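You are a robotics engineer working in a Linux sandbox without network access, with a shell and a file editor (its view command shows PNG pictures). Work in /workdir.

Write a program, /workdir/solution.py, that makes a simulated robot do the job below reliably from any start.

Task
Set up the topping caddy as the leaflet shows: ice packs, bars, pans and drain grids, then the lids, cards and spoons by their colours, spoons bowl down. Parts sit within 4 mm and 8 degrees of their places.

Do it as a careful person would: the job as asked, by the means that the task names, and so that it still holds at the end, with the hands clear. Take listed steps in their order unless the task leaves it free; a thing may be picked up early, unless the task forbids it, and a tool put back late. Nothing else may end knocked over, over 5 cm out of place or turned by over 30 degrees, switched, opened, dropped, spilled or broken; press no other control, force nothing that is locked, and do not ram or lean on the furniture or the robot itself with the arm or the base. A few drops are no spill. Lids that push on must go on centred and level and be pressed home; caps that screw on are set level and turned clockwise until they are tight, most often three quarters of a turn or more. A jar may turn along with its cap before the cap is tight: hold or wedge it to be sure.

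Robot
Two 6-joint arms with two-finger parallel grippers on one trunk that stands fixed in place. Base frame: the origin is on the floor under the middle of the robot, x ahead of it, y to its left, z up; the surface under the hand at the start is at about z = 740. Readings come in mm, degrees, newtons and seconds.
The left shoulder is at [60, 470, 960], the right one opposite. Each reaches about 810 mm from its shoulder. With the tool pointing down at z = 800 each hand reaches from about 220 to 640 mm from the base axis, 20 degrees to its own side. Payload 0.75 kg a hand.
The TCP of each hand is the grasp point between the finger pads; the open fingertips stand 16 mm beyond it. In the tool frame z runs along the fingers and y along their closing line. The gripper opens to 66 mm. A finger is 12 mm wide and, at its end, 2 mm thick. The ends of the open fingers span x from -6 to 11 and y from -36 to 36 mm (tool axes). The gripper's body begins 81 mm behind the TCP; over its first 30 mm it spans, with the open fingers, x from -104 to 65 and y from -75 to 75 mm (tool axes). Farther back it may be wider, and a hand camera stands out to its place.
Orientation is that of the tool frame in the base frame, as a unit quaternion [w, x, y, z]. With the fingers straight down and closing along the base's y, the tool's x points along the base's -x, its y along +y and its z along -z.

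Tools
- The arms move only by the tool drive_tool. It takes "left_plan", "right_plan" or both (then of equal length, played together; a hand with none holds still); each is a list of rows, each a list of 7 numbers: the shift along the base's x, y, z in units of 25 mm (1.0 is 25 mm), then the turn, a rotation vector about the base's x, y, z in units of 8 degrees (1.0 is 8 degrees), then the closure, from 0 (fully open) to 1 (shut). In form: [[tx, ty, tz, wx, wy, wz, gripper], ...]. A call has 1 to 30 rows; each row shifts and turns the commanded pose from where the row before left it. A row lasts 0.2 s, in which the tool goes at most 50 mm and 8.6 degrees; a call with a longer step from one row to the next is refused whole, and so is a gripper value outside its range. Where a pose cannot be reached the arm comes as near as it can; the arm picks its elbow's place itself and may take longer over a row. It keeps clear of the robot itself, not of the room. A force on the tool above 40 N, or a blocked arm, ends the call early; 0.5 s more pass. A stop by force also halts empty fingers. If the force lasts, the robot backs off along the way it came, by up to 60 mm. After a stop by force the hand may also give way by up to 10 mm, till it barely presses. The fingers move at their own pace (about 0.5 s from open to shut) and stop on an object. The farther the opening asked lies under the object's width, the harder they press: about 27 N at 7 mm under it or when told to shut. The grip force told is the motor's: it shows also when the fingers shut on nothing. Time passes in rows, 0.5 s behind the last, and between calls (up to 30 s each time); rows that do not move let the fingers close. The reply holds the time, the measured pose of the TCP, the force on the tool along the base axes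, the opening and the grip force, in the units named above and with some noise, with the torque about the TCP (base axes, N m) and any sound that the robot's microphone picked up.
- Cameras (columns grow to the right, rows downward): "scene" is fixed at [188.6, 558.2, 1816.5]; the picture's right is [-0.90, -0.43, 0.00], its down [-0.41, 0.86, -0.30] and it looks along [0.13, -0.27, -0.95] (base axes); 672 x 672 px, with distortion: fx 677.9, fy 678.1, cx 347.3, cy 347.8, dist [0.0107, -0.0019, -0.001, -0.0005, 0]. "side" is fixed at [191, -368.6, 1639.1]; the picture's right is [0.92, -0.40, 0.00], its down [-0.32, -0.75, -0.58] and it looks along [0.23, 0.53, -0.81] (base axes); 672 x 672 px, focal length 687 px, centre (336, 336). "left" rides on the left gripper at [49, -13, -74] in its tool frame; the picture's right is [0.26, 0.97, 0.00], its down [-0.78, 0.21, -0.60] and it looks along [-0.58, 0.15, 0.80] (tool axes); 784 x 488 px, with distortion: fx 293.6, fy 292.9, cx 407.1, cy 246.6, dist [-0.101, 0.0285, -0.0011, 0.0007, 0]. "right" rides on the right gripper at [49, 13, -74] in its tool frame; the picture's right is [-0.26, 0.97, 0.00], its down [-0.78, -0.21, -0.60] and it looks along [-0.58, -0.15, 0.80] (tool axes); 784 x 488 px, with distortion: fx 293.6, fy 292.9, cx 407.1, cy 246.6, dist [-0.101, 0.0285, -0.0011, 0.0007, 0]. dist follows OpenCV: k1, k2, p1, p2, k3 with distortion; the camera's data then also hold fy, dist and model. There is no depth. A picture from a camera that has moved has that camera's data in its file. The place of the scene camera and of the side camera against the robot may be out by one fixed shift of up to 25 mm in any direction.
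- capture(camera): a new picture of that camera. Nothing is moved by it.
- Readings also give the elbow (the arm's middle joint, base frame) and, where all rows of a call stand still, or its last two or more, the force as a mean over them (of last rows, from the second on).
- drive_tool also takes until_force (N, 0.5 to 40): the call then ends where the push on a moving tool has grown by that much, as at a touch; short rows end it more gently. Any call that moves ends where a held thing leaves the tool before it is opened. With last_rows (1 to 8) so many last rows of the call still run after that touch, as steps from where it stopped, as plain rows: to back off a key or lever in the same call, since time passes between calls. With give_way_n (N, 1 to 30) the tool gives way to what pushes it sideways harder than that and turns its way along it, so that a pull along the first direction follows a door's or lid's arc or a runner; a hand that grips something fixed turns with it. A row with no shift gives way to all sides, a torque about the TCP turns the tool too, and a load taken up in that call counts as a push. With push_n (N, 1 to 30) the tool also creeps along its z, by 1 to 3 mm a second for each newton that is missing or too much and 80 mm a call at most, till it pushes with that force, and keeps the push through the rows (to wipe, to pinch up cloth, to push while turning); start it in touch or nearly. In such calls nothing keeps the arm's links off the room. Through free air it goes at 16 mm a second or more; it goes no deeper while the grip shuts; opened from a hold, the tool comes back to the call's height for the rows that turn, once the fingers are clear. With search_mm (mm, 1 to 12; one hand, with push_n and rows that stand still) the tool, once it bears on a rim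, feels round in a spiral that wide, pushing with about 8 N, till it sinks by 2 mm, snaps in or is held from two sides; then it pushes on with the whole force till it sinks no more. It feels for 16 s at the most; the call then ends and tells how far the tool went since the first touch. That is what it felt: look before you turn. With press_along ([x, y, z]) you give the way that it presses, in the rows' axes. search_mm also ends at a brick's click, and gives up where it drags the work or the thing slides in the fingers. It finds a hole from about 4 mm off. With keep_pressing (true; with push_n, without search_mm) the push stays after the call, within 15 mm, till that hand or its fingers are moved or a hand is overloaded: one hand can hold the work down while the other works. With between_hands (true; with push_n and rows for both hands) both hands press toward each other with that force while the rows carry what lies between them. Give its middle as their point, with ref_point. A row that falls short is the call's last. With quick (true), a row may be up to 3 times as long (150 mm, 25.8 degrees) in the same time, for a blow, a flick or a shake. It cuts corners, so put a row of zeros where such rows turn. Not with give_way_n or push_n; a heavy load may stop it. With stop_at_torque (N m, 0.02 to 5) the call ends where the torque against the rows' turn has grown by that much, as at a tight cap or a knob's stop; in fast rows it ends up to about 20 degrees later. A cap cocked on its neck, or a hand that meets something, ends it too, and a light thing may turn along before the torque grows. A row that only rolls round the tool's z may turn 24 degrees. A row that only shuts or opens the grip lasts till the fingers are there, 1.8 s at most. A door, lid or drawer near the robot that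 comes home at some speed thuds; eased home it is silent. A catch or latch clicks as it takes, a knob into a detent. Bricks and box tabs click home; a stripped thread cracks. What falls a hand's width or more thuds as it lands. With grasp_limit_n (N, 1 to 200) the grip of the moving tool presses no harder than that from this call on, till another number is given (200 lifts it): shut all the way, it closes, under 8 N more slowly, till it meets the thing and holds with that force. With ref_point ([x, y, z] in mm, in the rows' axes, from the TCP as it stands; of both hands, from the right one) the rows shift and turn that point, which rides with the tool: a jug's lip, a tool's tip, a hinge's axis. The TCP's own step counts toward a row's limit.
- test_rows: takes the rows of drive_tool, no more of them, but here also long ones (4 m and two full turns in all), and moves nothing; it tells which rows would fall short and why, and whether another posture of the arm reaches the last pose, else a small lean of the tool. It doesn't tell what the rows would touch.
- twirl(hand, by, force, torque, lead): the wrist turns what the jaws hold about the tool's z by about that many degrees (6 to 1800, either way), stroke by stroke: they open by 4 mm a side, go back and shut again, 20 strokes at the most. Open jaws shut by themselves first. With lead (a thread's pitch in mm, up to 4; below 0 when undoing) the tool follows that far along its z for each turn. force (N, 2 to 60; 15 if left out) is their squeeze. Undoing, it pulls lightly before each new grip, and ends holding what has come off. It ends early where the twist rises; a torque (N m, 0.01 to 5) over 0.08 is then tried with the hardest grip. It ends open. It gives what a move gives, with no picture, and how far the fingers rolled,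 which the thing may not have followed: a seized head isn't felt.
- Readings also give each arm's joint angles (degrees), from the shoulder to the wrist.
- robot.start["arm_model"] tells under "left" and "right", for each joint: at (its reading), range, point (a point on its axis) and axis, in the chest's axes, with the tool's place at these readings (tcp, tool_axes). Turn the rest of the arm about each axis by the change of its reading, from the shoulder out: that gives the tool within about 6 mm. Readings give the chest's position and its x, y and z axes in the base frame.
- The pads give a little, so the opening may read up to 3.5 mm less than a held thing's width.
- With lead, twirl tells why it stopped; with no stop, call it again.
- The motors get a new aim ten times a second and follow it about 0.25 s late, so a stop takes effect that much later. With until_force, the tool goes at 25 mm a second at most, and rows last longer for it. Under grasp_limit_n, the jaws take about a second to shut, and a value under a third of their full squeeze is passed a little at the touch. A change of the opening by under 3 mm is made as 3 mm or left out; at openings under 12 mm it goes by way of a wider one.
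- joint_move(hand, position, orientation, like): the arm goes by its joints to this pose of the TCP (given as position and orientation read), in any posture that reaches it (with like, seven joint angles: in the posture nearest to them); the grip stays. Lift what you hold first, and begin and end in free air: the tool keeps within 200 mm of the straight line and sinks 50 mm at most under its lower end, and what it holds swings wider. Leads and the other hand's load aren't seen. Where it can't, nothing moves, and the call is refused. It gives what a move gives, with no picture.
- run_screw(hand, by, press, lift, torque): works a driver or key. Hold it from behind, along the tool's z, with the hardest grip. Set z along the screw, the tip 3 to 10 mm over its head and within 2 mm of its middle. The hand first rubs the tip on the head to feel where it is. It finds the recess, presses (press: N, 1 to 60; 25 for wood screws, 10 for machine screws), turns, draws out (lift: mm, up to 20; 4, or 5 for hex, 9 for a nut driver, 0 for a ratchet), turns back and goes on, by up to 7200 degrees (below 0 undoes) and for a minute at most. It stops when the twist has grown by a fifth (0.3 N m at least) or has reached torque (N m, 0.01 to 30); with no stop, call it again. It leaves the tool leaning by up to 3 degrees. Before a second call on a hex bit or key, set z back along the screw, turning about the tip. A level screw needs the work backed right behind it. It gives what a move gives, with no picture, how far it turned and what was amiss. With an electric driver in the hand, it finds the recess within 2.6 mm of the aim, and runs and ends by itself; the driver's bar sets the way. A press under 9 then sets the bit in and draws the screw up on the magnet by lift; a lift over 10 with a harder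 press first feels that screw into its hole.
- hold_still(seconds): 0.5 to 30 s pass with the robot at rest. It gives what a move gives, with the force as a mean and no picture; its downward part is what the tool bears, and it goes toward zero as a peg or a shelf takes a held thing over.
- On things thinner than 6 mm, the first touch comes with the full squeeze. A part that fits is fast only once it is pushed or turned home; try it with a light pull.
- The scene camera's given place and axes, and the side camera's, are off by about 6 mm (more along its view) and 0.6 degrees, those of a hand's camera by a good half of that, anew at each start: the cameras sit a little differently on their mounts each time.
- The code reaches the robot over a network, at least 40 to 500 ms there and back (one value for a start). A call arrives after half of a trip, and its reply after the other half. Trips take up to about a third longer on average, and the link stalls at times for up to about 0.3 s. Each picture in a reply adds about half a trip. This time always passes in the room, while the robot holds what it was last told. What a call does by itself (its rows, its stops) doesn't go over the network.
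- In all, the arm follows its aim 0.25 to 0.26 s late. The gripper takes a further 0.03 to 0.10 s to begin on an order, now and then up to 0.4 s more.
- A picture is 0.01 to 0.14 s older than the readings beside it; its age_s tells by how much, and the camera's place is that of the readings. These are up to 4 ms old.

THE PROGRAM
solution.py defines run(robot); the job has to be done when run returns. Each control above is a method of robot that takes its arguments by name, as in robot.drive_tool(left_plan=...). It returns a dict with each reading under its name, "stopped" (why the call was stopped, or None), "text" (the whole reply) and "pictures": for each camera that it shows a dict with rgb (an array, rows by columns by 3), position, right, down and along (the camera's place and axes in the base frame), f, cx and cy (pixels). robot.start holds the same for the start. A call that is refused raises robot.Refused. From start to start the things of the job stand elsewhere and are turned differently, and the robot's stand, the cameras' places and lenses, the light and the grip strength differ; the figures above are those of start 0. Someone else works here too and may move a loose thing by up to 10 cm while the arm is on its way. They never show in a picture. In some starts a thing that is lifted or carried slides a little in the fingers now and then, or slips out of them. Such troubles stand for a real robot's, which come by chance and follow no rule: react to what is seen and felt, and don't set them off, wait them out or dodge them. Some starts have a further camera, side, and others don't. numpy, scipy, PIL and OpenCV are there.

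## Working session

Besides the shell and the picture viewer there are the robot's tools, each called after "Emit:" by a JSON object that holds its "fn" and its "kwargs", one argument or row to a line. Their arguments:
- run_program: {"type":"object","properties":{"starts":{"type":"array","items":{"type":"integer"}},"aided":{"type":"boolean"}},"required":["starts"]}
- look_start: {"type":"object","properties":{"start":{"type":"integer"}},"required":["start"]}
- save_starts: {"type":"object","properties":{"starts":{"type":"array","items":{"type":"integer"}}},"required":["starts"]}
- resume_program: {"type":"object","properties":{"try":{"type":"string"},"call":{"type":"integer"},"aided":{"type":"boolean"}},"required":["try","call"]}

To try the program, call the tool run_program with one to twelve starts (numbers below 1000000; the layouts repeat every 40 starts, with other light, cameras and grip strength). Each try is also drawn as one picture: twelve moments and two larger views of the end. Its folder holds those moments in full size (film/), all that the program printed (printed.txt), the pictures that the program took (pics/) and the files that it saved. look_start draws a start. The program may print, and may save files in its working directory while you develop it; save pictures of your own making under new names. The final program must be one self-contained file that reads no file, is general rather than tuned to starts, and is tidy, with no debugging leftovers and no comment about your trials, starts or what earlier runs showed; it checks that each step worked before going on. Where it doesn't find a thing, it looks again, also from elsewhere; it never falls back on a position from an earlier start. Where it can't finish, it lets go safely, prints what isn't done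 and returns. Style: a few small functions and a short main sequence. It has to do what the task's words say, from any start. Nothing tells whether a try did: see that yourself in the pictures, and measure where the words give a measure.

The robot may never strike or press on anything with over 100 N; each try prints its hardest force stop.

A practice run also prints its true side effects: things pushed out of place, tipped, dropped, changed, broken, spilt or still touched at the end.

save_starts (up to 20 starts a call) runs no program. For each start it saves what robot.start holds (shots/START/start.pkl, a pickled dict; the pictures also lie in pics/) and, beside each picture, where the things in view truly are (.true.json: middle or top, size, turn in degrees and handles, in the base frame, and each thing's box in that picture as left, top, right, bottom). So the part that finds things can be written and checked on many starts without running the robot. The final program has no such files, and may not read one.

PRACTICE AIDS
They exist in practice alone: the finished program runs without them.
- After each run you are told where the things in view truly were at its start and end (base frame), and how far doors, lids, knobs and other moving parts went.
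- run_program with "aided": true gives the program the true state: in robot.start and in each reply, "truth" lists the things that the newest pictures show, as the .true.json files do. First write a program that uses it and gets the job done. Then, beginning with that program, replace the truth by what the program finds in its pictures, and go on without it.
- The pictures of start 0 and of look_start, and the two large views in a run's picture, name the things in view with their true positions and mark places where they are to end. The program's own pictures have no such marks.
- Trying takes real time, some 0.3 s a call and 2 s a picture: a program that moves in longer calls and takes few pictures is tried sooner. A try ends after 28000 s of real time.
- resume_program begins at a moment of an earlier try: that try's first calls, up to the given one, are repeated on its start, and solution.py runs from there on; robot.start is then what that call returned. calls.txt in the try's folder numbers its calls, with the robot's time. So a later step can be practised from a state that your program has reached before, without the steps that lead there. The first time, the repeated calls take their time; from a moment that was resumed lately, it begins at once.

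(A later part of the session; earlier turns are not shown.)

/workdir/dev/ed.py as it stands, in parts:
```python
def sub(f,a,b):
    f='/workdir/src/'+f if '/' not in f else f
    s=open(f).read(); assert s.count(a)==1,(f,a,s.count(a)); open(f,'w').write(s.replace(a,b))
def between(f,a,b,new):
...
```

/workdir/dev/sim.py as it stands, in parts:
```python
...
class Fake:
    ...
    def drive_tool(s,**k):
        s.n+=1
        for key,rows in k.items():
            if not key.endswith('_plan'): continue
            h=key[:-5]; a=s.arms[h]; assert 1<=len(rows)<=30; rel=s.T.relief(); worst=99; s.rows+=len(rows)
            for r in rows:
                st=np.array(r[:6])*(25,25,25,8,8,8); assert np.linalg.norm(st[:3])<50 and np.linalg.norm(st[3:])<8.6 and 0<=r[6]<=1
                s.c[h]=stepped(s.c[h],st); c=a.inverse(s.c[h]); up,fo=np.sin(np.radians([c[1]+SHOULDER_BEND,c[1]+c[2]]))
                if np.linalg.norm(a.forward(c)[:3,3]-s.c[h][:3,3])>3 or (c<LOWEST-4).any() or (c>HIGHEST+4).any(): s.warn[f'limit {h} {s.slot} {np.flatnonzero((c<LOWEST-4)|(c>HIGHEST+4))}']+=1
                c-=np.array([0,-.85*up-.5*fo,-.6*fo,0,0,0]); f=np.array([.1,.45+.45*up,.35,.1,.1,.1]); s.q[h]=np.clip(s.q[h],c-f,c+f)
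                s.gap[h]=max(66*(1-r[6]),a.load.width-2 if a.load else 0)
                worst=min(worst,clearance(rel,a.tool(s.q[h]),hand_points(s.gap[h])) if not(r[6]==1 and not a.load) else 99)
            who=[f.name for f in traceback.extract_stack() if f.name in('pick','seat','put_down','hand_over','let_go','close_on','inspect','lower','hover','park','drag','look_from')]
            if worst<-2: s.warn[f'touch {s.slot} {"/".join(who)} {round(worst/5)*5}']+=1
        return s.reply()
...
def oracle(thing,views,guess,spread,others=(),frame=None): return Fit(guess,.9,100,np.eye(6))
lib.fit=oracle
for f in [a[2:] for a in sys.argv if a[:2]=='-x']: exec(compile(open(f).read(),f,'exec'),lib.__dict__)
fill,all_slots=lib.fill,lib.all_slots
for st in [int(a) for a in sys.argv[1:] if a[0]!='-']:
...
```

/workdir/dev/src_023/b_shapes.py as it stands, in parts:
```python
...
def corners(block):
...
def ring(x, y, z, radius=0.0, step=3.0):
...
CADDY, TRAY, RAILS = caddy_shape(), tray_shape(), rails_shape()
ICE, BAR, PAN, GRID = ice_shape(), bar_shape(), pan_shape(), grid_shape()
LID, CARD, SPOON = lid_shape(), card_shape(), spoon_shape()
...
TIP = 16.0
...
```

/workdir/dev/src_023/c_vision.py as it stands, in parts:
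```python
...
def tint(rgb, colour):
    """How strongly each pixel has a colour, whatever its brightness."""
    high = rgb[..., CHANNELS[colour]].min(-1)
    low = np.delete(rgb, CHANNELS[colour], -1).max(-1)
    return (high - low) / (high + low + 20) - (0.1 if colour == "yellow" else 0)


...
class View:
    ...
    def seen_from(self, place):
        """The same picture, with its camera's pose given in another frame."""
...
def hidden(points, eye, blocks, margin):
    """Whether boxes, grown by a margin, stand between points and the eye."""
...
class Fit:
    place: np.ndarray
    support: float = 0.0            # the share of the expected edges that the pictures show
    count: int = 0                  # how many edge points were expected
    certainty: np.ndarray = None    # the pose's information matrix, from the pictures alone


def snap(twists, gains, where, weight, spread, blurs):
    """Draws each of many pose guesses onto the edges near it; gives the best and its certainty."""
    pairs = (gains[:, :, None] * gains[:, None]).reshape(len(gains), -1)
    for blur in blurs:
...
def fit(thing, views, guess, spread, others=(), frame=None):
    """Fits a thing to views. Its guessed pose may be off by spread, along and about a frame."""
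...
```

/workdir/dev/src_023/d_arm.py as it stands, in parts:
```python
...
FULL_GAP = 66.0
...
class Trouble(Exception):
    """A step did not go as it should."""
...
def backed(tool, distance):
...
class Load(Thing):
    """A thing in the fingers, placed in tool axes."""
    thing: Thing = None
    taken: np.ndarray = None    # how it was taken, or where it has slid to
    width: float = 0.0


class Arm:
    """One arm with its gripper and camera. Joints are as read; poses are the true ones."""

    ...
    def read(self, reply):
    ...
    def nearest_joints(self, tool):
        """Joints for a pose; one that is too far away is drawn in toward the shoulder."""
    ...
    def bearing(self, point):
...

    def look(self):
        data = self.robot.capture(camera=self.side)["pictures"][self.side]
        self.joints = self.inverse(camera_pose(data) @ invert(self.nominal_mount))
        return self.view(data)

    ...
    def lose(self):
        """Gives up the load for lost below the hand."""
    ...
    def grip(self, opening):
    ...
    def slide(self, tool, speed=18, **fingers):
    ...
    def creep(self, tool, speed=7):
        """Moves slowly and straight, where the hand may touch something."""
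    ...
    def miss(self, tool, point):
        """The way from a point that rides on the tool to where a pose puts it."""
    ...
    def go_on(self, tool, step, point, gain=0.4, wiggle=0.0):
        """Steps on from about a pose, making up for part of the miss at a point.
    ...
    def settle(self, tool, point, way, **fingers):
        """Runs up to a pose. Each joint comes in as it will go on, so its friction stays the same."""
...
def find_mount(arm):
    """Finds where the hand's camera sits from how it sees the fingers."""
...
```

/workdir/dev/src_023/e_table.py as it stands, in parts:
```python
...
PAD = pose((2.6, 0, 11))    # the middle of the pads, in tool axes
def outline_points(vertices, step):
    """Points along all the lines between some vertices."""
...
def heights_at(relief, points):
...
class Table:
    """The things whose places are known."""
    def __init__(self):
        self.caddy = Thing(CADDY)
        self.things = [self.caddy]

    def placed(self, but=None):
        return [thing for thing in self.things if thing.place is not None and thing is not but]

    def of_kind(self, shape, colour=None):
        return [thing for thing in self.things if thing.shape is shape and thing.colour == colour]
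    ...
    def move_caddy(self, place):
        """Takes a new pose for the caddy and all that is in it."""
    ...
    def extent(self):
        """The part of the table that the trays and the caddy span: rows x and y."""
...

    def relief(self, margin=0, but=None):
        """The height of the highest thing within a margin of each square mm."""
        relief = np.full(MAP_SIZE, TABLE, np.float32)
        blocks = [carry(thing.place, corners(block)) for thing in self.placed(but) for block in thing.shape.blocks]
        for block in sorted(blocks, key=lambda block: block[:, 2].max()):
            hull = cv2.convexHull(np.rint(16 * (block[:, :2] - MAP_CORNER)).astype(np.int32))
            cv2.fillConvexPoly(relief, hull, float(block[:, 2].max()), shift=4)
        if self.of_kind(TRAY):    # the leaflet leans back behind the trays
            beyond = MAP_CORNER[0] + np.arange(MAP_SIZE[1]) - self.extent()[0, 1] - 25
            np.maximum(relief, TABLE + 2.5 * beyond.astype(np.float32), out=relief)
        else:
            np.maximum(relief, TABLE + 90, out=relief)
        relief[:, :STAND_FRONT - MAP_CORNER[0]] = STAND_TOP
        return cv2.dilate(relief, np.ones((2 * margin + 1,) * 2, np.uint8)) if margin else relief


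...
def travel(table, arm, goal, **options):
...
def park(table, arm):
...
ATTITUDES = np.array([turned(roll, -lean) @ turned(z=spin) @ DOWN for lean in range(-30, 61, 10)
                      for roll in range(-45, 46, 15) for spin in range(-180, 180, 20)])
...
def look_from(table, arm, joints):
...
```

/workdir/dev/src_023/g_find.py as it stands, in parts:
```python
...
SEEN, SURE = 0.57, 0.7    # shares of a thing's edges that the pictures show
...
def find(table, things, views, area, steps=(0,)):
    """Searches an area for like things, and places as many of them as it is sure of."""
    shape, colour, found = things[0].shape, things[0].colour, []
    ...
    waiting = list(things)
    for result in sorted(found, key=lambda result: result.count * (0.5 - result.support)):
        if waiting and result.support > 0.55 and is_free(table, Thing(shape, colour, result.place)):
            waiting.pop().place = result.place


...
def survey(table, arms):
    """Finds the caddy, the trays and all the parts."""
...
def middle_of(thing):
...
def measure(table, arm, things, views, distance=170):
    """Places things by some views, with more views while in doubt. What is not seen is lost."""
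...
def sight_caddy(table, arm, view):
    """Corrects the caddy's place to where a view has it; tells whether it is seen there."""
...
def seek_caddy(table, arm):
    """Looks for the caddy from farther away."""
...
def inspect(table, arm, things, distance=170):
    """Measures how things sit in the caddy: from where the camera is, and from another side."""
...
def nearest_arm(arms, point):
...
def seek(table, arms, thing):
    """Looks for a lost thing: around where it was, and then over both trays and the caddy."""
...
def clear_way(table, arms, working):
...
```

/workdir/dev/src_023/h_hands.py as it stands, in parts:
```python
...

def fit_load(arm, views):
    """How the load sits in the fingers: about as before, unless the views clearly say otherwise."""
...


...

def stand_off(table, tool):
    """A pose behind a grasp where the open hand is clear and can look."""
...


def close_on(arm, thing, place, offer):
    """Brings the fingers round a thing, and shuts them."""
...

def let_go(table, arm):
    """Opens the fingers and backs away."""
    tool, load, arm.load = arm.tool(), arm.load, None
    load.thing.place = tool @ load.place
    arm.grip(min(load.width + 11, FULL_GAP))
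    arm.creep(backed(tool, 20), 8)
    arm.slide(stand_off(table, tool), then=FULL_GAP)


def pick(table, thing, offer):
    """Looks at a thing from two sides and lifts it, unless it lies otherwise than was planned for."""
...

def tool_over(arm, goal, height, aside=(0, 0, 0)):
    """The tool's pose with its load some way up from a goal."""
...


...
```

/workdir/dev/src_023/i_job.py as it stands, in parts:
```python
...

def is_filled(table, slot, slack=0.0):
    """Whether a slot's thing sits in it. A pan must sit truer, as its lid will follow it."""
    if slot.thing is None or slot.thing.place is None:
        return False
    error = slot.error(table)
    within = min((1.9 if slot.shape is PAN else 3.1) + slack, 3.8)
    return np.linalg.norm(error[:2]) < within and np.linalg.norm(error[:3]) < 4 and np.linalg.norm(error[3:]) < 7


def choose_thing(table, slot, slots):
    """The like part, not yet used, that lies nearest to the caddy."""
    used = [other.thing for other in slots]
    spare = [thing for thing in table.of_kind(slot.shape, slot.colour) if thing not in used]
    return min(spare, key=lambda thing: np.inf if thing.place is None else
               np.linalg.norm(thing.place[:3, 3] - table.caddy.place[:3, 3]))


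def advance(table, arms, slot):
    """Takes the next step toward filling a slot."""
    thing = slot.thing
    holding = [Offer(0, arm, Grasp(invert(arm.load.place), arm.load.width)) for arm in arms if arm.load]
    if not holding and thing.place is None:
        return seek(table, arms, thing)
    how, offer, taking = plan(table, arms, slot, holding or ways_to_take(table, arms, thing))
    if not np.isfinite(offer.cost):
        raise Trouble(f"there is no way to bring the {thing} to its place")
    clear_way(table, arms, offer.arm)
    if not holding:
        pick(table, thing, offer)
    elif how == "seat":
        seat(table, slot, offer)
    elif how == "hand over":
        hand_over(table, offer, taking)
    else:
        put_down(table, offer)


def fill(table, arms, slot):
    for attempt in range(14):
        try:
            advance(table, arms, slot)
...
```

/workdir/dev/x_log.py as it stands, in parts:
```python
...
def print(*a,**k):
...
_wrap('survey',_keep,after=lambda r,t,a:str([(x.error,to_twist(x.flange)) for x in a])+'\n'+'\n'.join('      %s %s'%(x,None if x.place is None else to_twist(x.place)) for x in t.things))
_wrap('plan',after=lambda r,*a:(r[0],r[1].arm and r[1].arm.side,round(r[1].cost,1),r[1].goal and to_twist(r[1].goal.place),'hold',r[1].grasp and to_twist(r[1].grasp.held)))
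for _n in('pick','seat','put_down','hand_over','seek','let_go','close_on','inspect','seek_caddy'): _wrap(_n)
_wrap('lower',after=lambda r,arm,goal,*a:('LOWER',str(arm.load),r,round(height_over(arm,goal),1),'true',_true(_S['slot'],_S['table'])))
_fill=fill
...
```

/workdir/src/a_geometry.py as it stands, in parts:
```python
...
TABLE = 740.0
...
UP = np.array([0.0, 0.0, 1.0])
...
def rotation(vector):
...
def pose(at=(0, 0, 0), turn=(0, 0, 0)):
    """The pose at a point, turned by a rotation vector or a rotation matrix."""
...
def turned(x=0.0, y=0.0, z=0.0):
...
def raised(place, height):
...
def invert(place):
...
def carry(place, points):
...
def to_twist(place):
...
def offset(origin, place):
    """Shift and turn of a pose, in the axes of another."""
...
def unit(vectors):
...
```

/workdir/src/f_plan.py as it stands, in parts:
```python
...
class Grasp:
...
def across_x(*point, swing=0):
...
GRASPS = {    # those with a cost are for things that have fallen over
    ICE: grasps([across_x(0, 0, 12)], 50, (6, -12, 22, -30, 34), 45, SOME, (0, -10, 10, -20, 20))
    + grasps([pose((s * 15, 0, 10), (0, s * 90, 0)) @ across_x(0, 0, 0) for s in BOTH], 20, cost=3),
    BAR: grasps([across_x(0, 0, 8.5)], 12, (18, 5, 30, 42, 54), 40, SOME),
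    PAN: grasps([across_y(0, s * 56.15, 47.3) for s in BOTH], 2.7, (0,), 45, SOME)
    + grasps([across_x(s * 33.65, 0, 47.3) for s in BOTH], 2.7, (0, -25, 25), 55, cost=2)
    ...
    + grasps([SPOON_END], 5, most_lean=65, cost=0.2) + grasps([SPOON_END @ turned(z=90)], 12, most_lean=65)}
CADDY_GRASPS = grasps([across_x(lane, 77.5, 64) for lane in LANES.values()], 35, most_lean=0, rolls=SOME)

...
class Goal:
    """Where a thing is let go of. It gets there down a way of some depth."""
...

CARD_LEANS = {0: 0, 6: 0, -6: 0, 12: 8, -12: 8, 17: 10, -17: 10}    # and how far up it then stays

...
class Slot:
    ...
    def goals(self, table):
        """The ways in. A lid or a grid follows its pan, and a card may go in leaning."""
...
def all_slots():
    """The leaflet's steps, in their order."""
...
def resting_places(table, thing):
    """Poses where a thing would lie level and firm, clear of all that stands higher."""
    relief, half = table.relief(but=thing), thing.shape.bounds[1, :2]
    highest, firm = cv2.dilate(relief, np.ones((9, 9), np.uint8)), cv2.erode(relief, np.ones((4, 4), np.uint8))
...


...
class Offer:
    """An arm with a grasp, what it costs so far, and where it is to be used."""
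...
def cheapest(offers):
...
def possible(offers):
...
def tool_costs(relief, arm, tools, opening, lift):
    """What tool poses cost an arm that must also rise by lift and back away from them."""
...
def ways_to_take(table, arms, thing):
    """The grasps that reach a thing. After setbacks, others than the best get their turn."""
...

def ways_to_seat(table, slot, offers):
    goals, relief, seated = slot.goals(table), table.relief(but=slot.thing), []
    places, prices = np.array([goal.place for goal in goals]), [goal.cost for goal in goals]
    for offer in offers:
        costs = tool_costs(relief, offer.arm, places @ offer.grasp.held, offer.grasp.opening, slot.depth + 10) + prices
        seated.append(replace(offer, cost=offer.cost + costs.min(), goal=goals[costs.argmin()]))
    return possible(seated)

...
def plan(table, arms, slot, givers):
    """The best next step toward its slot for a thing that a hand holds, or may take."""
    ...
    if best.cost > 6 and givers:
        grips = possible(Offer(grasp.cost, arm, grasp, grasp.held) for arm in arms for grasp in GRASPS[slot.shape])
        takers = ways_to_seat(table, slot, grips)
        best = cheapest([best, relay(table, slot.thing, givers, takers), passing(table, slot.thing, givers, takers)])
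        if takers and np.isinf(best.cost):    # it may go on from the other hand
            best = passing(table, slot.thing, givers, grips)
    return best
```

View /workdir/v/a.png

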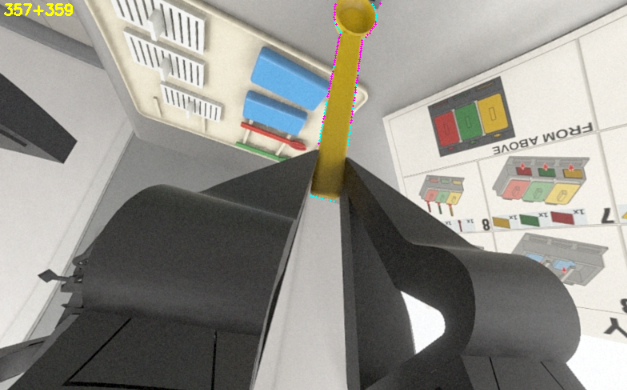

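```bash
cd /workdir/dev; python - <<'E'
from ed import *
# colours
sub('c_vision.py','''    return (high - low) / (high + low + 20) - (0.1 if colour == "yellow" else 0)''',
'''    if colour == "red":    # a dull yellow is not a red
        low = low + np.maximum(rgb[..., 1] - rgb[..., 2], 0) / 2
    return (high - low) / (high + low + 20) - (0.1 if colour == "yellow" else 0)''')
sub('c_vision.py','''    certainty: np.ndarray = None    # the pose's information matrix, from the pictures alone
''','''    certainty: np.ndarray = None    # the pose's information matrix, from the pictures alone

    @property
    def evidence(self):
        return self.count * (self.support - 0.45)
''')
sub('g_find.py','key=lambda result: result.count * (0.5 - result.support)):','key=lambda result: -result.evidence):')
# planner: the camera should see the caddy
sub('f_plan.py','''    for offer in offers:
        costs = tool_costs(relief, offer.arm, places @ offer.grasp.held, offer.grasp.opening, slot.depth + 10) + prices
        seated.append(replace(offer, cost=offer.cost + costs.min(), goal=goals[costs.argmin()]))
''','''    rim = carry(table.caddy.place, CADDY.marks[::4, :3])
    for offer in offers:
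        tools = places @ offer.grasp.held
        costs = tool_costs(relief, offer.arm, tools, offer.grasp.opening, slot.depth + 10) + prices
        for reached in np.flatnonzero(np.isfinite(costs)):
            costs[reached] += 2.5 * np.exp(-offer.arm.sees(raised(tools[reached], slot.depth + HOVER), rim).mean() / 0.08)
        seated.append(replace(offer, cost=offer.cost + costs.min(), goal=goals[costs.argmin()]))
''')
sub('f_plan.py','CARD_LEANS = {','HOVER = 22    # how far above the way in a load is looked at\nCARD_LEANS = {')
sub('f_plan.py','across_x(lane, 77.5, 64)','across_x(lane, 79, 65)')
sub('d_arm.py','''    def look(self):''','''    def sees(self, tool, points):
        """Which of some points are in the camera's picture beyond the fingertips, with the tool at a pose."""
        x, y, z = carry(invert(tool @ self.mount), points).T
        return (abs(x) < 1.2 * z) & (y > -0.8 * z) & (y < 0.1 * z)

    def look(self):''')
between('h_hands.py','def fit_load(','def stand_off','''def fit_load(arm, views, others):
    """How the load sits in the fingers: about as before, unless the views clearly say otherwise."""
    def fit_about(guess, spread):
        return fit(load, [view.seen_from(arm.mount) for view in views], guess, spread, others, PAD)

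    load, others = arm.load, [replace(other, place=invert(arm.tool()) @ other.place) for other in others]
    near = fit_about(load.taken, (1.2, 0.4, 0.7, 0.8, 2.5, 0.8))
    fits = [fit_about(load.place, (4, 0.6, 4, 1.5, 12, 1.5))]
    if max(near.support, fits[0].support) < (0.8 if load.colour else SEEN):
        fits += [fit_about(PAD @ turned(y=turn) @ invert(PAD) @ load.place, (8, 1.5, 6, 3, 8, 3)) for turn in range(-60, 61, 15)]
    far = max(fits, key=lambda found: found.evidence)
    has_slid = far.support > SEEN and far.evidence > near.evidence + (0.04 if load.colour else 0.08) * near.count
    return far if has_slid else near, has_slid


def sight_load(arm, view, step=None, others=()):
    """Corrects how the load sits in the fingers; tells whether it is seen there.

    In doubt the hand takes a step, if it may, and so sees the load against another background.
    """
    found, has_slid = fit_load(arm, [view], others)
    if step is not None and (found.support < SURE or has_slid and not arm.load.colour):
        arm.slide(pose(step) @ arm.tool())
        found, has_slid = fit_load(arm, [view, arm.look()], others)
    if found.support > 0.5:
        arm.load.place = found.place
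    if has_slid:
        arm.load.taken = found.place
    return found.support > 0.5


''')
between('h_hands.py','def tool_over(',None,'''def tool_over(arm, goal, height):
    """The tool's pose with its load some way up from a goal."""
    return pose(goal.way * height) @ goal.place @ invert(arm.load.place)


def height_over(arm, goal):
    """By how much the load's highest corner is still short of a goal."""
    points = corners(arm.load.shape.bounds)
    return ((carry(arm.tool() @ arm.load.place, points) - carry(goal.place, points)) @ goal.way).max()


def hover(table, arm, goal):
    """Carries the load to above its goal and looks at it."""
    before = arm.load.place
    view = look_from(table, arm, arm.nearest_joints(tool_over(arm, goal, goal.depth + HOVER)))
    sight_load(arm, view, 30 * UP)
    if abs(offset(before, arm.load.place)).max() > 8:
        raise Trouble(f"the {arm.load} has slid in the fingers")
    return view


def lower(table, arm, goal, wiggle=0.0):
    """Lowers the load to its goal, wiggling it past the rim; tells whether it got there."""
    foot, home = carry(arm.load.place, arm.load.shape.bounds.mean(0)), tool_over(arm, goal, 0)
    heights = [goal.depth + 2, goal.depth - 3.5, *np.arange(goal.depth - 9, 4, -12), -1.5]
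    arm.settle(pose(goal.way * heights[0]) @ home, foot, -goal.way)
    for before, height in itertools.pairwise(heights):
        arm.go_on(pose(goal.way * before) @ home, goal.way * (height - before), foot, wiggle=wiggle * (before > goal.depth))
        if arm.miss(home, foot) @ -goal.way > max(height, 0) + 4.5:
            return False
    if arm.load.colour:    # a grey load does not stand out enough in there
        sight_load(arm, arm.look(), others=table.placed())
    return height_over(arm, goal) < max(goal.depth / 3, 3.5)


def put_down(table, offer):
    hover(table, offer.arm, offer.goal)
    lower(table, offer.arm, offer.goal)
    let_go(table, offer.arm)


def seat(table, slot, offer):
    """Puts the load into its slot; where it has caught before, a little to one side."""
    arm, before = offer.arm, table.caddy.place
    if not sight_caddy(table, arm, hover(table, arm, offer.goal)):
        seek_caddy(table, arm)
        if abs(offset(before, table.caddy.place)).max() > 5:
            raise Trouble("the caddy has been moved")
        table.move_caddy(before)
        hover(table, arm, offer.goal)
    goal = min(slot.goals(table), key=lambda goal: np.linalg.norm(offset(goal.place, offer.goal.place)))
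    aside = table.caddy.place[:3, :2] @ ASIDE[arm.load.catches % len(ASIDE)]
    wiggle = 2.5 if slot.shape in (BAR, LID, CARD) or slot.thing.setbacks else 0
    if not lower(table, arm, replace(goal, place=pose(aside) @ goal.place), wiggle):
        arm.load.catches += 1
        arm.creep(raised(arm.tool(), goal.depth + 20), 10)
        raise Trouble(f"the {slot.thing} did not go in")
    let_go(table, arm)
    slot.thing.place = goal.place
    inspect(table, arm, [slot.pan.thing, slot.thing] if slot.shape is GRID else [slot.thing])


def hand_over(table, offer):
    """Passes the load to the other hand in the air."""
    giver, taking, load = offer.arm, offer.taker, offer.arm.load
    taker, tool = taking.arm, offer.goal.place @ invert(load.place)
    apart = 70 * unit(giver.shoulder - taker.shoulder)
    waiting = pose(-apart) @ backed(offer.goal.place @ taking.tool, 70)
    travel(table, taker, taker.nearest_joints(waiting), first=FULL_GAP)
    travel(table, giver, giver.nearest_joints(pose(apart) @ tool))
    giver.slide(tool)
    sight_load(giver, giver.look())
    place = giver.tool() @ load.place
    taker.slide(backed(place @ taking.tool, 45))
    found = fit(load, [taker.look()], place, (2, 2, 2, 1.5, 1.5, 1.5), frame=place @ taking.tool @ PAD)
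    close_on(taker, load.thing, found.place if found.support > 0.4 else place, taking)
    giver.load = None
    giver.grip(min(load.width + 18, FULL_GAP))
    giver.slide(backed(tool, 70))
    if not sight_load(taker, taker.look(), apart / -3):
        raise Trouble(f"the {taker.lose()} was lost between the hands")


def set_down(table, arm):
    """Leaves the load on a free spot, however it is turned."""
    places, tool = resting_places(table, arm.load.thing), arm.tool()
    points = carry(tool @ arm.load.place, corners(arm.load.shape.bounds))
    tools = np.array([pose(place[:3, 3] - (*points.mean(0)[:2], points[:, 2].min())) @ tool for place in places])
    costs = tool_costs(table.relief(), arm, tools, FULL_GAP, 20) + np.linalg.norm((tools - tool)[:, :3, 3], axis=1) / 100
    if np.isinf(costs.min()):
        raise Trouble(f"there is nowhere to leave the {arm.load}")
    put_down(table, Offer(0, arm, goal=Goal(tools[costs.argmin()] @ arm.load.place)))


def nudge(table, arms, thing):
    """Draws a thing that the fingers cannot get round into the open, with their tips on it."""
    relief, middle = table.relief(12, thing), middle_of(thing)[:3, 3]
    points, front = carry(thing.place, outline_points(corners(thing.shape.bounds), 10)), table.extent()[0, 0]
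    step = min((25 * rotation((0, 0, yaw))[0] for yaw in range(0, 360, 30)),
               key=lambda step: (heights_at(relief, points + step) + np.maximum(front - (points + step)[:, 0], 0)).mean())
    arm, above = nearest_arm(arms, middle), middle + np.arange(60, -30, -1)[:, None] * UP
    spot = above[np.argmax(hidden(carry(invert(thing.place), above), carry(invert(thing.place), above[0]), thing.shape.blocks, 0))]
    tools = pose(spot) @ turned(z=arm.bearing(spot)) @ ATTITUDES @ pose((-PAD[0, 3], 0, -TIP))
    costs = tool_costs(table.relief(but=thing), arm, tools, 0, 20) + 8 * (1 + tools[:, 2, 2])
    if np.isinf(costs.min()):
        raise Trouble(f"no hand gets at the {thing}")
    tool = tools[costs.argmin()]
    clear_way(table, arms, arm)
    travel(table, arm, arm.nearest_joints(raised(tool, 30)), then=1)
    arm.settle(raised(tool, 6), PAD[:3, 3], -UP)
    arm.go_on(raised(tool, 6), -9 * UP, PAD[:3, 3])
    arm.go_on(raised(tool, -3), step, PAD[:3, 3], 0)
    arm.slide(raised(arm.tool(), 50), then=FULL_GAP)
    thing.place = pose(step) @ thing.place
    measure(table, arm, [thing], [arm.look()])


def draw_caddy_near(table, arms, slot):
    """Slides the caddy a little way toward the arm that has to reach a slot on its far side."""
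    caddy, far = table.caddy, slot.place(table)[:3, 3]
    arm, relief = nearest_arm(arms, far), table.relief(4, caddy, *filter(table.in_caddy, table.placed()))
    rim = carry(caddy.place, ring(122, 101, 0)[:, :3] + CADDY.bounds.mean(0))
    steps = [length * rotation((0, 0, yaw))[0] for length in (0, 25, 42) for yaw in range(0, 360, 10)]
    step = min((step for step in steps if heights_at(relief, rim + step).max() < TABLE + 1 or not step.any()),
               key=lambda step: np.linalg.norm(far + step - arm.shoulder))
    offer = cheapest(ways_to_take(table, [arm], caddy))
    if np.isinf(offer.cost) or not step.any():
        raise Trouble("the caddy cannot be drawn nearer")
    clear_way(table, arms, arm)
    if not sight_caddy(table, arm, look_from(table, arm, arm.nearest_joints(stand_off(table, caddy.place @ offer.tool)))):
        return seek_caddy(table, arm)
    close_on(arm, caddy, caddy.place, offer)
    arm.load, table.drawn = None, True
    arm.go_on(arm.tool(), step, PAD[:3, 3])
    table.move_caddy(pose(step) @ caddy.place)
    release(table, arm, offer.grasp.width)
    seek_caddy(table, arm)
''')
sub('h_hands.py','''def let_go(table, arm):
    """Opens the fingers and backs away."""
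    tool, load, arm.load = arm.tool(), arm.load, None
    load.thing.place = tool @ load.place
    arm.grip(min(load.width + 11, FULL_GAP))
    arm.creep(backed(tool, 20), 8)
    arm.slide(stand_off(table, tool), then=FULL_GAP)
''','''def release(table, arm, width):
    """Opens the fingers and backs away."""
    tool = arm.tool()
    arm.grip(min(width + 11, FULL_GAP))
    arm.creep(backed(tool, 20), 8)
    arm.slide(stand_off(table, tool), then=FULL_GAP)


def let_go(table, arm):
    load, arm.load = arm.load, None
    load.thing.place = arm.tool() @ load.place
    release(table, arm, load.width)
''')
sub('h_hands.py','def fit_load(','''ASIDE = np.array([(0, 0), (0, 0), (0, 1.8), (0, -1.8), (1.3, 0), (-1.3, 0), (0, 3.2), (0, -3.2)])


def fit_load(''')
sub('d_arm.py','''    width: float = 0.0


class Arm''','''    width: float = 0.0
    catches: int = 0            # how often it has caught on the way into its slot


class Arm''')
sub('e_table.py','''        self.things = [self.caddy]

    def placed(self, but=None):
        return [thing for thing in self.things if thing.place is not None and thing is not but]
''','''        self.things = [self.caddy]
        self.drawn = False    # whether the caddy has been drawn nearer

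    def placed(self, *but):
        return [thing for thing in self.things if thing.place is not None and thing not in but]
''')
sub('e_table.py','def relief(self, margin=0, but=None):','def relief(self, margin=0, *but):')
sub('e_table.py','self.placed(but) for block','self.placed(*but) for block')
import re
for f in ('f_plan.py','h_hands.py'):
    s=open('/workdir/src/'+f).read(); s=s.replace('table.relief(but=','table.relief(0, '); open('/workdir/src/'+f,'w').write(s)
between('i_job.py','def is_filled(',None,'''def is_filled(table, slot, slack=0.0):
    """Whether a slot's thing sits in it. A pan must sit truer, as its lid will follow it."""
    if slot.thing is None or slot.thing.place is None:
        return False
    error, points = slot.error(table), corners(slot.shape.bounds)
    aside = np.linalg.norm((middle_of(slot.thing)[:3, 3] - carry(slot.place(table), points.mean(0)))[:2])
    high = carry(slot.thing.place, points)[:, 2].max() - carry(slot.place(table), points)[:, 2].max()
    return aside < min((1.9 if slot.shape is PAN else 3.1) + slack, 3.9) and abs(high) < 4 and np.linalg.norm(error[3:]) < 7.5


def choose_thing(table, slot, slots):
    """The like part, not yet used, that lies nearest to the caddy."""
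    used = [other.thing for other in slots]
    spare = [thing for thing in table.of_kind(slot.shape, slot.colour) if thing not in used]
    return min(spare, key=lambda thing: np.inf if thing.place is None else
               np.linalg.norm(thing.place[:3, 3] - table.caddy.place[:3, 3]))


def make_way(table, arms, slot, holder):
    """Does something about a thing that no plan brings to its slot."""
    print(f"there is no way to bring the {slot.thing} to its place as things stand")
    if not ways_to_seat(table, slot, grips(arms, slot.shape)) and not table.drawn and not holder:
        draw_caddy_near(table, arms, slot)
    elif holder:
        set_down(table, holder)
    else:
        nudge(table, arms, slot.thing)


def advance(table, arms, slot):
    """Takes the next step toward filling a slot."""
    thing, holder = slot.thing, next((arm for arm in arms if arm.load), None)
    if holder:
        offer = plan(table, arms, slot, [Offer(0, holder, Grasp(invert(holder.load.place), holder.load.width))])
    elif thing.place is not None:
        offer = plan(table, arms, slot, ways_to_take(table, arms, thing))
    else:
        return seek(table, arms, thing)
    if np.isinf(offer.cost):
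        return make_way(table, arms, slot, holder)
    clear_way(table, arms, offer.arm)
    if not holder:
        pick(table, thing, offer)
    elif offer.step == "seat":
        seat(table, slot, offer)
    elif offer.step == "hand over":
        hand_over(table, offer)
    else:
        put_down(table, offer)


def fill(table, arms, slot):
    for attempt in range(20):
        try:
            advance(table, arms, slot)
        except Trouble as trouble:
            print(trouble)
            slot.thing.setbacks += 1
        if is_filled(table, slot, 0.1 * attempt):
            return
    raise Trouble(f"the {slot.thing} is not in its place")


def run(robot):
    table, arms, steps = Table(), [Arm(robot, "left"), Arm(robot, "right")], all_slots()
    slots = [slot for step in steps for slot in step]
    try:
        for arm in arms:
            park(table, arm)
            find_mount(arm)
        survey(table, arms)
        for slot in slots:
            slot.thing = choose_thing(table, slot, slots)
            fill(table, arms, slot)
    except Trouble as trouble:
        print(trouble)
    for arm in arms:
        park(table, arm)
''')
sub('f_plan.py','''        grips = possible(Offer(grasp.cost, arm, grasp, grasp.held) for arm in arms for grasp in GRASPS[slot.shape])
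        takers = ways_to_seat(table, slot, grips)
''','''        takers = ways_to_seat(table, slot, grips(arms, slot.shape))
''')
sub('f_plan.py','givers, grips)\n','givers, grips(arms, slot.shape))\n')
sub('f_plan.py','def ways_to_seat(','''def grips(arms, shape):
    """All the ways to hold a kind of thing."""
    return possible(Offer(grasp.cost, arm, grasp, grasp.held) for arm in arms for grasp in GRASPS[shape])


def ways_to_seat(''')
L='/workdir/dev/x_log.py'
sub(L,"(r[0],r[1].arm and r[1].arm.side,round(r[1].cost,1),r[1].goal and to_twist(r[1].goal.place),'hold',r[1].grasp and to_twist(r[1].grasp.held))","('PLAN',r.step,r.arm and r.arm.side,round(r.cost,1),r.goal and to_twist(r.goal.place),'hold',r.grasp and to_twist(r.grasp.held))")
sub(L,"'inspect','seek_caddy')","'inspect','seek_caddy','nudge','draw_caddy_near','set_down')")
sub(L,"after=lambda r,arm,goal,*a:('LOWER'","after=lambda r,table,arm,goal,*a:('LOWER'")
sub('/workdir/dev/sim.py',"'drag','look_from'","'nudge','draw_caddy_near','look_from'")
sub('/workdir/dev/sim.py',"lib.fit=oracle\n","lib.fit=oracle\nlib.spot_caddy=lambda T,v,r=0:Fit(T.caddy.place,.9,100)\n")
E
(timeout 550 python sim.py 4 9 19 31 > o1.txt 2>&1 &  timeout 550 python sim.py 14 20 27 8 > o2.txt 2>&1; wait); cat o1.txt o2.txt | uniq -c
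```

```text
      1 there is no way to bring the bar to its place as things stand
      1 4 40 41 37 44 20 20 20 20 39 39 18 18 18 19 20 19 35 35 35 calls 539 pics 161 rows 5199 64s {'touch blue ice pack pick/look_from -5': 2, 'touch bar nudge -5': 2}
     20 there is no way to bring the red card to its place as things stand
      1 9 40 41 19 36 20 20 20 21 39 39 18 18 18 19 19 XX 35 35 35 calls 634 pics 169 rows 5695 107s {'touch red card nudge -5': 30, 'touch red card nudge 0': 10}
      1 there is no way to bring the yellow card to its place as things stand
      4 the red card did not go in
      1 there is no way to bring the red card to its place as things stand
     18 the yellow spoon did not go in
     18 the green spoon did not go in
     18 the red spoon did not go in
      1 19 40 41 38 37 21 22 22 21 39 39 18 18 18 30 20 66 XX XX XX calls 979 pics 223 rows 12200 99s {'touch red card seat/lower -65': 2, 'touch red card seat/hover/look_from -45': 1, 'touch red card seat/lower -105': 1, 'limit left red card [1]': 9, 'limit left red card [1 2]': 121, 'touch red card seat/lower -100': 1, 'touch red card seat/hover/look_from -100': 1, 'touch red card seat/lower -115': 2, 'touch red card seat/lower -45': 3, 'touch red card seat/lower -20': 1, 'touch red card seat/lower -15': 1, 'touch red card seat/lower -10': 2, 'touch red card seat -10': 1, 'touch red card put_down/let_go -30': 1, 'touch red card put_down/let_go -25': 1, 'touch red card put_down/let_go -10': 1, 'touch red card pick/close_on -5': 1, 'touch red card pick/close_on -20': 1, 'touch red card seat/hover/look_from -60': 1, 'touch red card seat/lower -60': 1, 'touch red card seat/lower -50': 3, 'touch red card seat/let_go -45': 2, 'touch red card seat/let_go -35': 1, 'touch red card seat/inspect/look_from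 -10': 1, 'touch yellow spoon seat/lower -15': 2, 'touch yellow spoon seat -10': 2, 'touch yellow spoon seat/lower -20': 8, 'limit left yellow spoon [1]': 614, 'touch yellow spoon seat/lower -35': 20, 'touch yellow spoon seat/lower -55': 10, 'touch yellow spoon seat/lower -70': 8, 'touch yellow spoon seat -65': 10, 'touch yellow spoon seat -40': 10, 'touch yellow spoon seat/lower -25': 2, 'touch yellow spoon seat/lower -65': 2, 'touch green spoon seat/hover/look_from -5': 11, 'touch green spoon seat/lower -50': 20, 'touch green spoon seat/lower -65': 10, 'touch green spoon seat -60': 10, 'touch green spoon seat/lower -25': 8, 'touch green spoon seat/lower -40': 8, 'touch green spoon seat/lower -45': 8, 'touch green spoon seat/lower -55': 8, 'touch green spoon seat/lower -60': 8, 'touch green spoon seat/lower -70': 6, 'touch green spoon seat/lower -85': 9, 'touch green spoon seat/lower -95': 8, 'touch green spoon seat/lower -110': 8, 'touch green spoon seat -105': 8, 'touch green spoon seat/hover/look_from -20': 7, 'touch green spoon seat/lower -75': 2, 'touch red spoon seat/lower -35': 8, 'touch red spoon seat/lower -45': 26, 'touch red spoon seat/lower -50': 8, 'touch red spoon seat -50': 14, 'touch red spoon seat/lower -30': 10, 'touch red spoon seat/lower -55': 8, 'touch red spoon seat/lower -60': 2, 'touch red spoon seat -55': 4}
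      3 the yellow spoon did not go in
      2 there is no way to bring the yellow spoon to its place as things stand
      1 the caddy cannot be drawn nearer
      1 there is no way to bring the yellow spoon to its place as things stand
      1 the caddy cannot be drawn nearer
      1 there is no way to bring the yellow spoon to its place as things stand
      1 the caddy cannot be drawn nearer
      1 there is no way to bring the yellow spoon to its place as things stand
      1 the caddy cannot be drawn nearer
      1 there is no way to bring the yellow spoon to its place as things stand
      1 the caddy cannot be drawn nearer
      1 there is no way to bring the yellow spoon to its place as things stand
      1 the caddy cannot be drawn nearer
      1 there is no way to bring the yellow spoon to its place as things stand
      1 the caddy cannot be drawn nearer
      1 there is no way to bring the yellow spoon to its place as things stand
      1 the caddy cannot be drawn nearer
      1 there is no way to bring the yellow spoon to its place as things stand
      1 the caddy cannot be drawn nearer
      1 there is no way to bring the yellow spoon to its place as things stand
      1 the caddy cannot be drawn nearer
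      1 there is no way to bring the green spoon to its place as things stand
      1 the caddy cannot be drawn nearer
      1 there is no way to bring the green spoon to its place as things stand
      1 the caddy cannot be drawn nearer
      1 there is no way to bring the green spoon to its place as things stand
      1 the caddy cannot be drawn nearer
      1 there is no way to bring the green spoon to its place as things stand
      1 the caddy cannot be drawn nearer
      1 there is no way to bring the green spoon to its place as things stand
      1 the caddy cannot be drawn nearer
      1 there is no way to bring the green spoon to its place as things stand
      1 the caddy cannot be drawn nearer
      1 there is no way to bring the green spoon to its place as things stand
      1 the caddy cannot be drawn nearer
      1 there is no way to bring the green spoon to its place as things stand
      1 the caddy cannot be drawn nearer
      1 there is no way to bring the green spoon to its place as things stand
      1 the caddy cannot be drawn nearer
      1 there is no way to bring the green spoon to its place as things stand
      1 the caddy cannot be drawn nearer
      1 there is no way to bring the green spoon to its place as things stand
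      1 the caddy cannot be drawn nearer
      1 there is no way to bring the green spoon to its place as things stand
      1 the caddy cannot be drawn nearer
      1 there is no way to bring the green spoon to its place as things stand
      1 the caddy cannot be drawn nearer
      1 there is no way to bring the green spoon to its place as things stand
      1 the caddy cannot be drawn nearer
      1 there is no way to bring the green spoon to its place as things stand
      1 the caddy cannot be drawn nearer
      1 there is no way to bring the green spoon to its place as things stand
      1 the caddy cannot be drawn nearer
      1 there is no way to bring the green spoon to its place as things stand
      1 the caddy cannot be drawn nearer
      1 there is no way to bring the green spoon to its place as things stand
      1 the caddy cannot be drawn nearer
      1 there is no way to bring the green spoon to its place as things stand
      1 the caddy cannot be drawn nearer
      1 there is no way to bring the green spoon to its place as things stand
      1 the caddy cannot be drawn nearer
      1 the red spoon did not go in
      2 there is no way to bring the red spoon to its place as things stand
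      1 the caddy cannot be drawn nearer
      1 there is no way to bring the red spoon to its place as things stand
      1 the caddy cannot be drawn nearer
      1 there is no way to bring the red spoon to its place as things stand
      1 the caddy cannot be drawn nearer
      1 there is no way to bring the red spoon to its place as things stand
      1 the caddy cannot be drawn nearer
      1 there is no way to bring the red spoon to its place as things stand
      1 the caddy cannot be drawn nearer
      1 there is no way to bring the red spoon to its place as things stand
      1 the caddy cannot be drawn nearer
      1 there is no way to bring the red spoon to its place as things stand
      1 the caddy cannot be drawn nearer
      1 there is no way to bring the red spoon to its place as things stand
      1 the caddy cannot be drawn nearer
      1 there is no way to bring the red spoon to its place as things stand
      1 the caddy cannot be drawn nearer
      1 there is no way to bring the red spoon to its place as things stand
      1 the caddy cannot be drawn nearer
      1 there is no way to bring the red spoon to its place as things stand
      1 the caddy cannot be drawn nearer
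      1 there is no way to bring the red spoon to its place as things stand
      1 the caddy cannot be drawn nearer
      1 there is no way to bring the red spoon to its place as things stand
      1 the caddy cannot be drawn nearer
      1 there is no way to bring the red spoon to its place as things stand
      1 the caddy cannot be drawn nearer
      1 there is no way to bring the red spoon to its place as things stand
      1 the caddy cannot be drawn nearer
      1 there is no way to bring the red spoon to its place as things stand
      1 the caddy cannot be drawn nearer
      1 31 40 41 37 37 20 20 20 20 21 39 18 18 18 19 19 19 XX XX XX calls 555 pics 159 rows 5474 82s {'limit left yellow spoon [2]': 17, 'limit left yellow spoon [1]': 1, 'limit left yellow spoon [1 2]': 44, 'touch yellow spoon hand_over -5': 1, 'touch yellow spoon seat/lower -10': 1, 'touch yellow spoon seat/lower -5': 1, 'touch yellow spoon put_down/let_go -25': 1, 'touch yellow spoon put_down/let_go -20': 1, 'touch red spoon seat/lower -15': 1, 'touch red spoon seat -10': 1, 'touch red spoon put_down/let_go -25': 1, 'touch red spoon put_down/let_go -20': 1}
      1 there is no way to bring the bar to its place as things stand
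      1 the green spoon did not go in
      2 there is no way to bring the green spoon to its place as things stand
      1 the caddy cannot be drawn nearer
      1 there is no way to bring the green spoon to its place as things stand
      1 the caddy cannot be drawn nearer
      1 there is no way to bring the green spoon to its place as things stand
      1 the caddy cannot be drawn nearer
      1 there is no way to bring the green spoon to its place as things stand
      1 the caddy cannot be drawn nearer
      1 there is no way to bring the green spoon to its place as things stand
      1 the caddy cannot be drawn nearer
      1 there is no way to bring the green spoon to its place as things stand
      1 the caddy cannot be drawn nearer
      1 there is no way to bring the green spoon to its place as things stand
      1 the caddy cannot be drawn nearer
      1 there is no way to bring the green spoon to its place as things stand
      1 the caddy cannot be drawn nearer
      1 there is no way to bring the green spoon to its place as things stand
      1 the caddy cannot be drawn nearer
      1 there is no way to bring the green spoon to its place as things stand
      1 the caddy cannot be drawn nearer
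      1 there is no way to bring the green spoon to its place as things stand
      1 the caddy cannot be drawn nearer
      1 there is no way to bring the green spoon to its place as things stand
      1 the caddy cannot be drawn nearer
      1 there is no way to bring the green spoon to its place as things stand
      1 the caddy cannot be drawn nearer
      1 there is no way to bring the green spoon to its place as things stand
      1 the caddy cannot be drawn nearer
      1 there is no way to bring the green spoon to its place as things stand
      1 the caddy cannot be drawn nearer
      1 there is no way to bring the green spoon to its place as things stand
      1 the caddy cannot be drawn nearer
      1 there is no way to bring the red spoon to its place as things stand
      1 the caddy cannot be drawn nearer
      1 there is no way to bring the red spoon to its place as things stand
      1 the caddy cannot be drawn nearer
      1 there is no way to bring the red spoon to its place as things stand
      1 the caddy cannot be drawn nearer
      1 there is no way to bring the red spoon to its place as things stand
      1 the caddy cannot be drawn nearer
      1 there is no way to bring the red spoon to its place as things stand
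      1 the caddy cannot be drawn nearer
      1 there is no way to bring the red spoon to its place as things stand
      1 the caddy cannot be drawn nearer
      1 there is no way to bring the red spoon to its place as things stand
      1 the caddy cannot be drawn nearer
      1 there is no way to bring the red spoon to its place as things stand
      1 the caddy cannot be drawn nearer
      1 there is no way to bring the red spoon to its place as things stand
      1 the caddy cannot be drawn nearer
      1 there is no way to bring the red spoon to its place as things stand
      1 the caddy cannot be drawn nearer
      1 there is no way to bring the red spoon to its place as things stand
      1 the caddy cannot be drawn nearer
      1 there is no way to bring the red spoon to its place as things stand
      1 the caddy cannot be drawn nearer
      1 there is no way to bring the red spoon to its place as things stand
      1 the caddy cannot be drawn nearer
      1 there is no way to bring the red spoon to its place as things stand
      1 the caddy cannot be drawn nearer
      1 there is no way to bring the red spoon to its place as things stand
      1 the caddy cannot be drawn nearer
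      1 there is no way to bring the red spoon to its place as things stand
      1 the caddy cannot be drawn nearer
      1 there is no way to bring the red spoon to its place as things stand
      1 the caddy cannot be drawn nearer
      1 there is no way to bring the red spoon to its place as things stand
      1 the caddy cannot be drawn nearer
      1 there is no way to bring the red spoon to its place as things stand
      1 the caddy cannot be drawn nearer
      1 there is no way to bring the red spoon to its place as things stand
      1 the caddy cannot be drawn nearer
      1 14 40 41 37 44 20 22 22 20 39 22 19 18 18 20 20 19 37 XX XX calls 501 pics 146 rows 4950 74s {'touch bar nudge -5': 2, 'touch green spoon hand_over -20': 1, 'touch green spoon park -5': 1, 'touch green spoon seat/lower -10': 1, 'limit left green spoon [1 2]': 15, 'limit left green spoon [2]': 33, 'touch green spoon seat/lower -15': 1, 'touch green spoon put_down/let_go -25': 2}
      1 there is no way to bring the yellow card to its place as things stand
      3 the red card did not go in
     16 there is no way to bring the red card to its place as things stand
      1 the yellow spoon did not go in
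     17 there is no way to bring the yellow spoon to its place as things stand
      1 the green spoon did not go in
     17 there is no way to bring the green spoon to its place as things stand
     20 there is no way to bring the red spoon to its place as things stand
      1 20 40 41 37 37 20 22 21 21 39 39 18 18 18 30 20 XX XX XX XX calls 1016 pics 221 rows 8685 112s {'touch yellow card seat/lower -5': 1, 'touch yellow card seat/let_go -5': 1, 'touch red card seat/lower -65': 1, 'touch red card seat/lower -60': 1, 'touch red card seat/hover/look_from -55': 1, 'touch red card seat/lower -105': 1, 'limit left red card [1]': 10, 'limit left red card [1 2]': 128, 'touch red card seat/lower -100': 1, 'touch red card seat/hover/look_from -115': 1, 'touch red card seat/lower -120': 2, 'touch red card seat/lower -55': 1, 'touch red card seat/lower -25': 1, 'touch red card seat/lower -15': 1, 'touch red card seat/lower -10': 2, 'touch red card seat -10': 1, 'touch red card put_down/let_go -25': 1, 'touch red card put_down/let_go -20': 1, 'touch red card nudge -5': 19, 'touch red card nudge -10': 15, 'touch red card nudge -15': 15, 'touch red card nudge -25': 29, 'touch red card nudge -20': 10, 'touch red card nudge 0': 1, 'touch yellow spoon put_down/let_go -30': 1, 'touch yellow spoon put_down/let_go -25': 1, 'touch yellow spoon nudge -10': 19, 'touch yellow spoon nudge -25': 17, 'touch yellow spoon nudge -30': 17, 'touch yellow spoon nudge -35': 17, 'touch yellow spoon nudge -40': 22, 'touch yellow spoon nudge -5': 2, 'touch yellow spoon nudge -20': 3, 'touch yellow spoon nudge -45': 10, 'touch yellow spoon nudge -15': 2, 'limit left yellow spoon [1 2]': 10, 'limit left yellow spoon [2]': 2, 'touch green spoon seat/lower -15': 1, 'touch green spoon seat/lower -30': 1, 'touch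 green spoon seat -25': 1, 'touch green spoon put_down/let_go -30': 2, 'touch green spoon nudge -10': 19, 'touch green spoon nudge -25': 13, 'touch green spoon nudge -30': 27, 'touch green spoon nudge -40': 26, 'touch green spoon nudge -20': 3, 'touch green spoon nudge -15': 3, 'touch green spoon nudge -35': 10, 'limit left green spoon [1 2]': 8, 'limit left green spoon [2]': 1, 'touch green spoon nudge -45': 7, 'touch red spoon nudge -5': 40}
     20 there is no way to bring the red card to its place as things stand
      1 27 40 41 20 36 20 20 20 21 38 39 18 18 18 19 20 XX 35 35 35 calls 635 pics 169 rows 5745 103s {'touch red card nudge -5': 31, 'touch red card nudge 0': 8}
      1 8 40 45 37 37 20 21 22 39 39 39 18 18 18 20 21 19 37 36 37 calls 565 pics 164 rows 5600 70s {'touch red spoon seat/let_go -40': 1, 'touch red spoon seat/let_go -30': 1}
```

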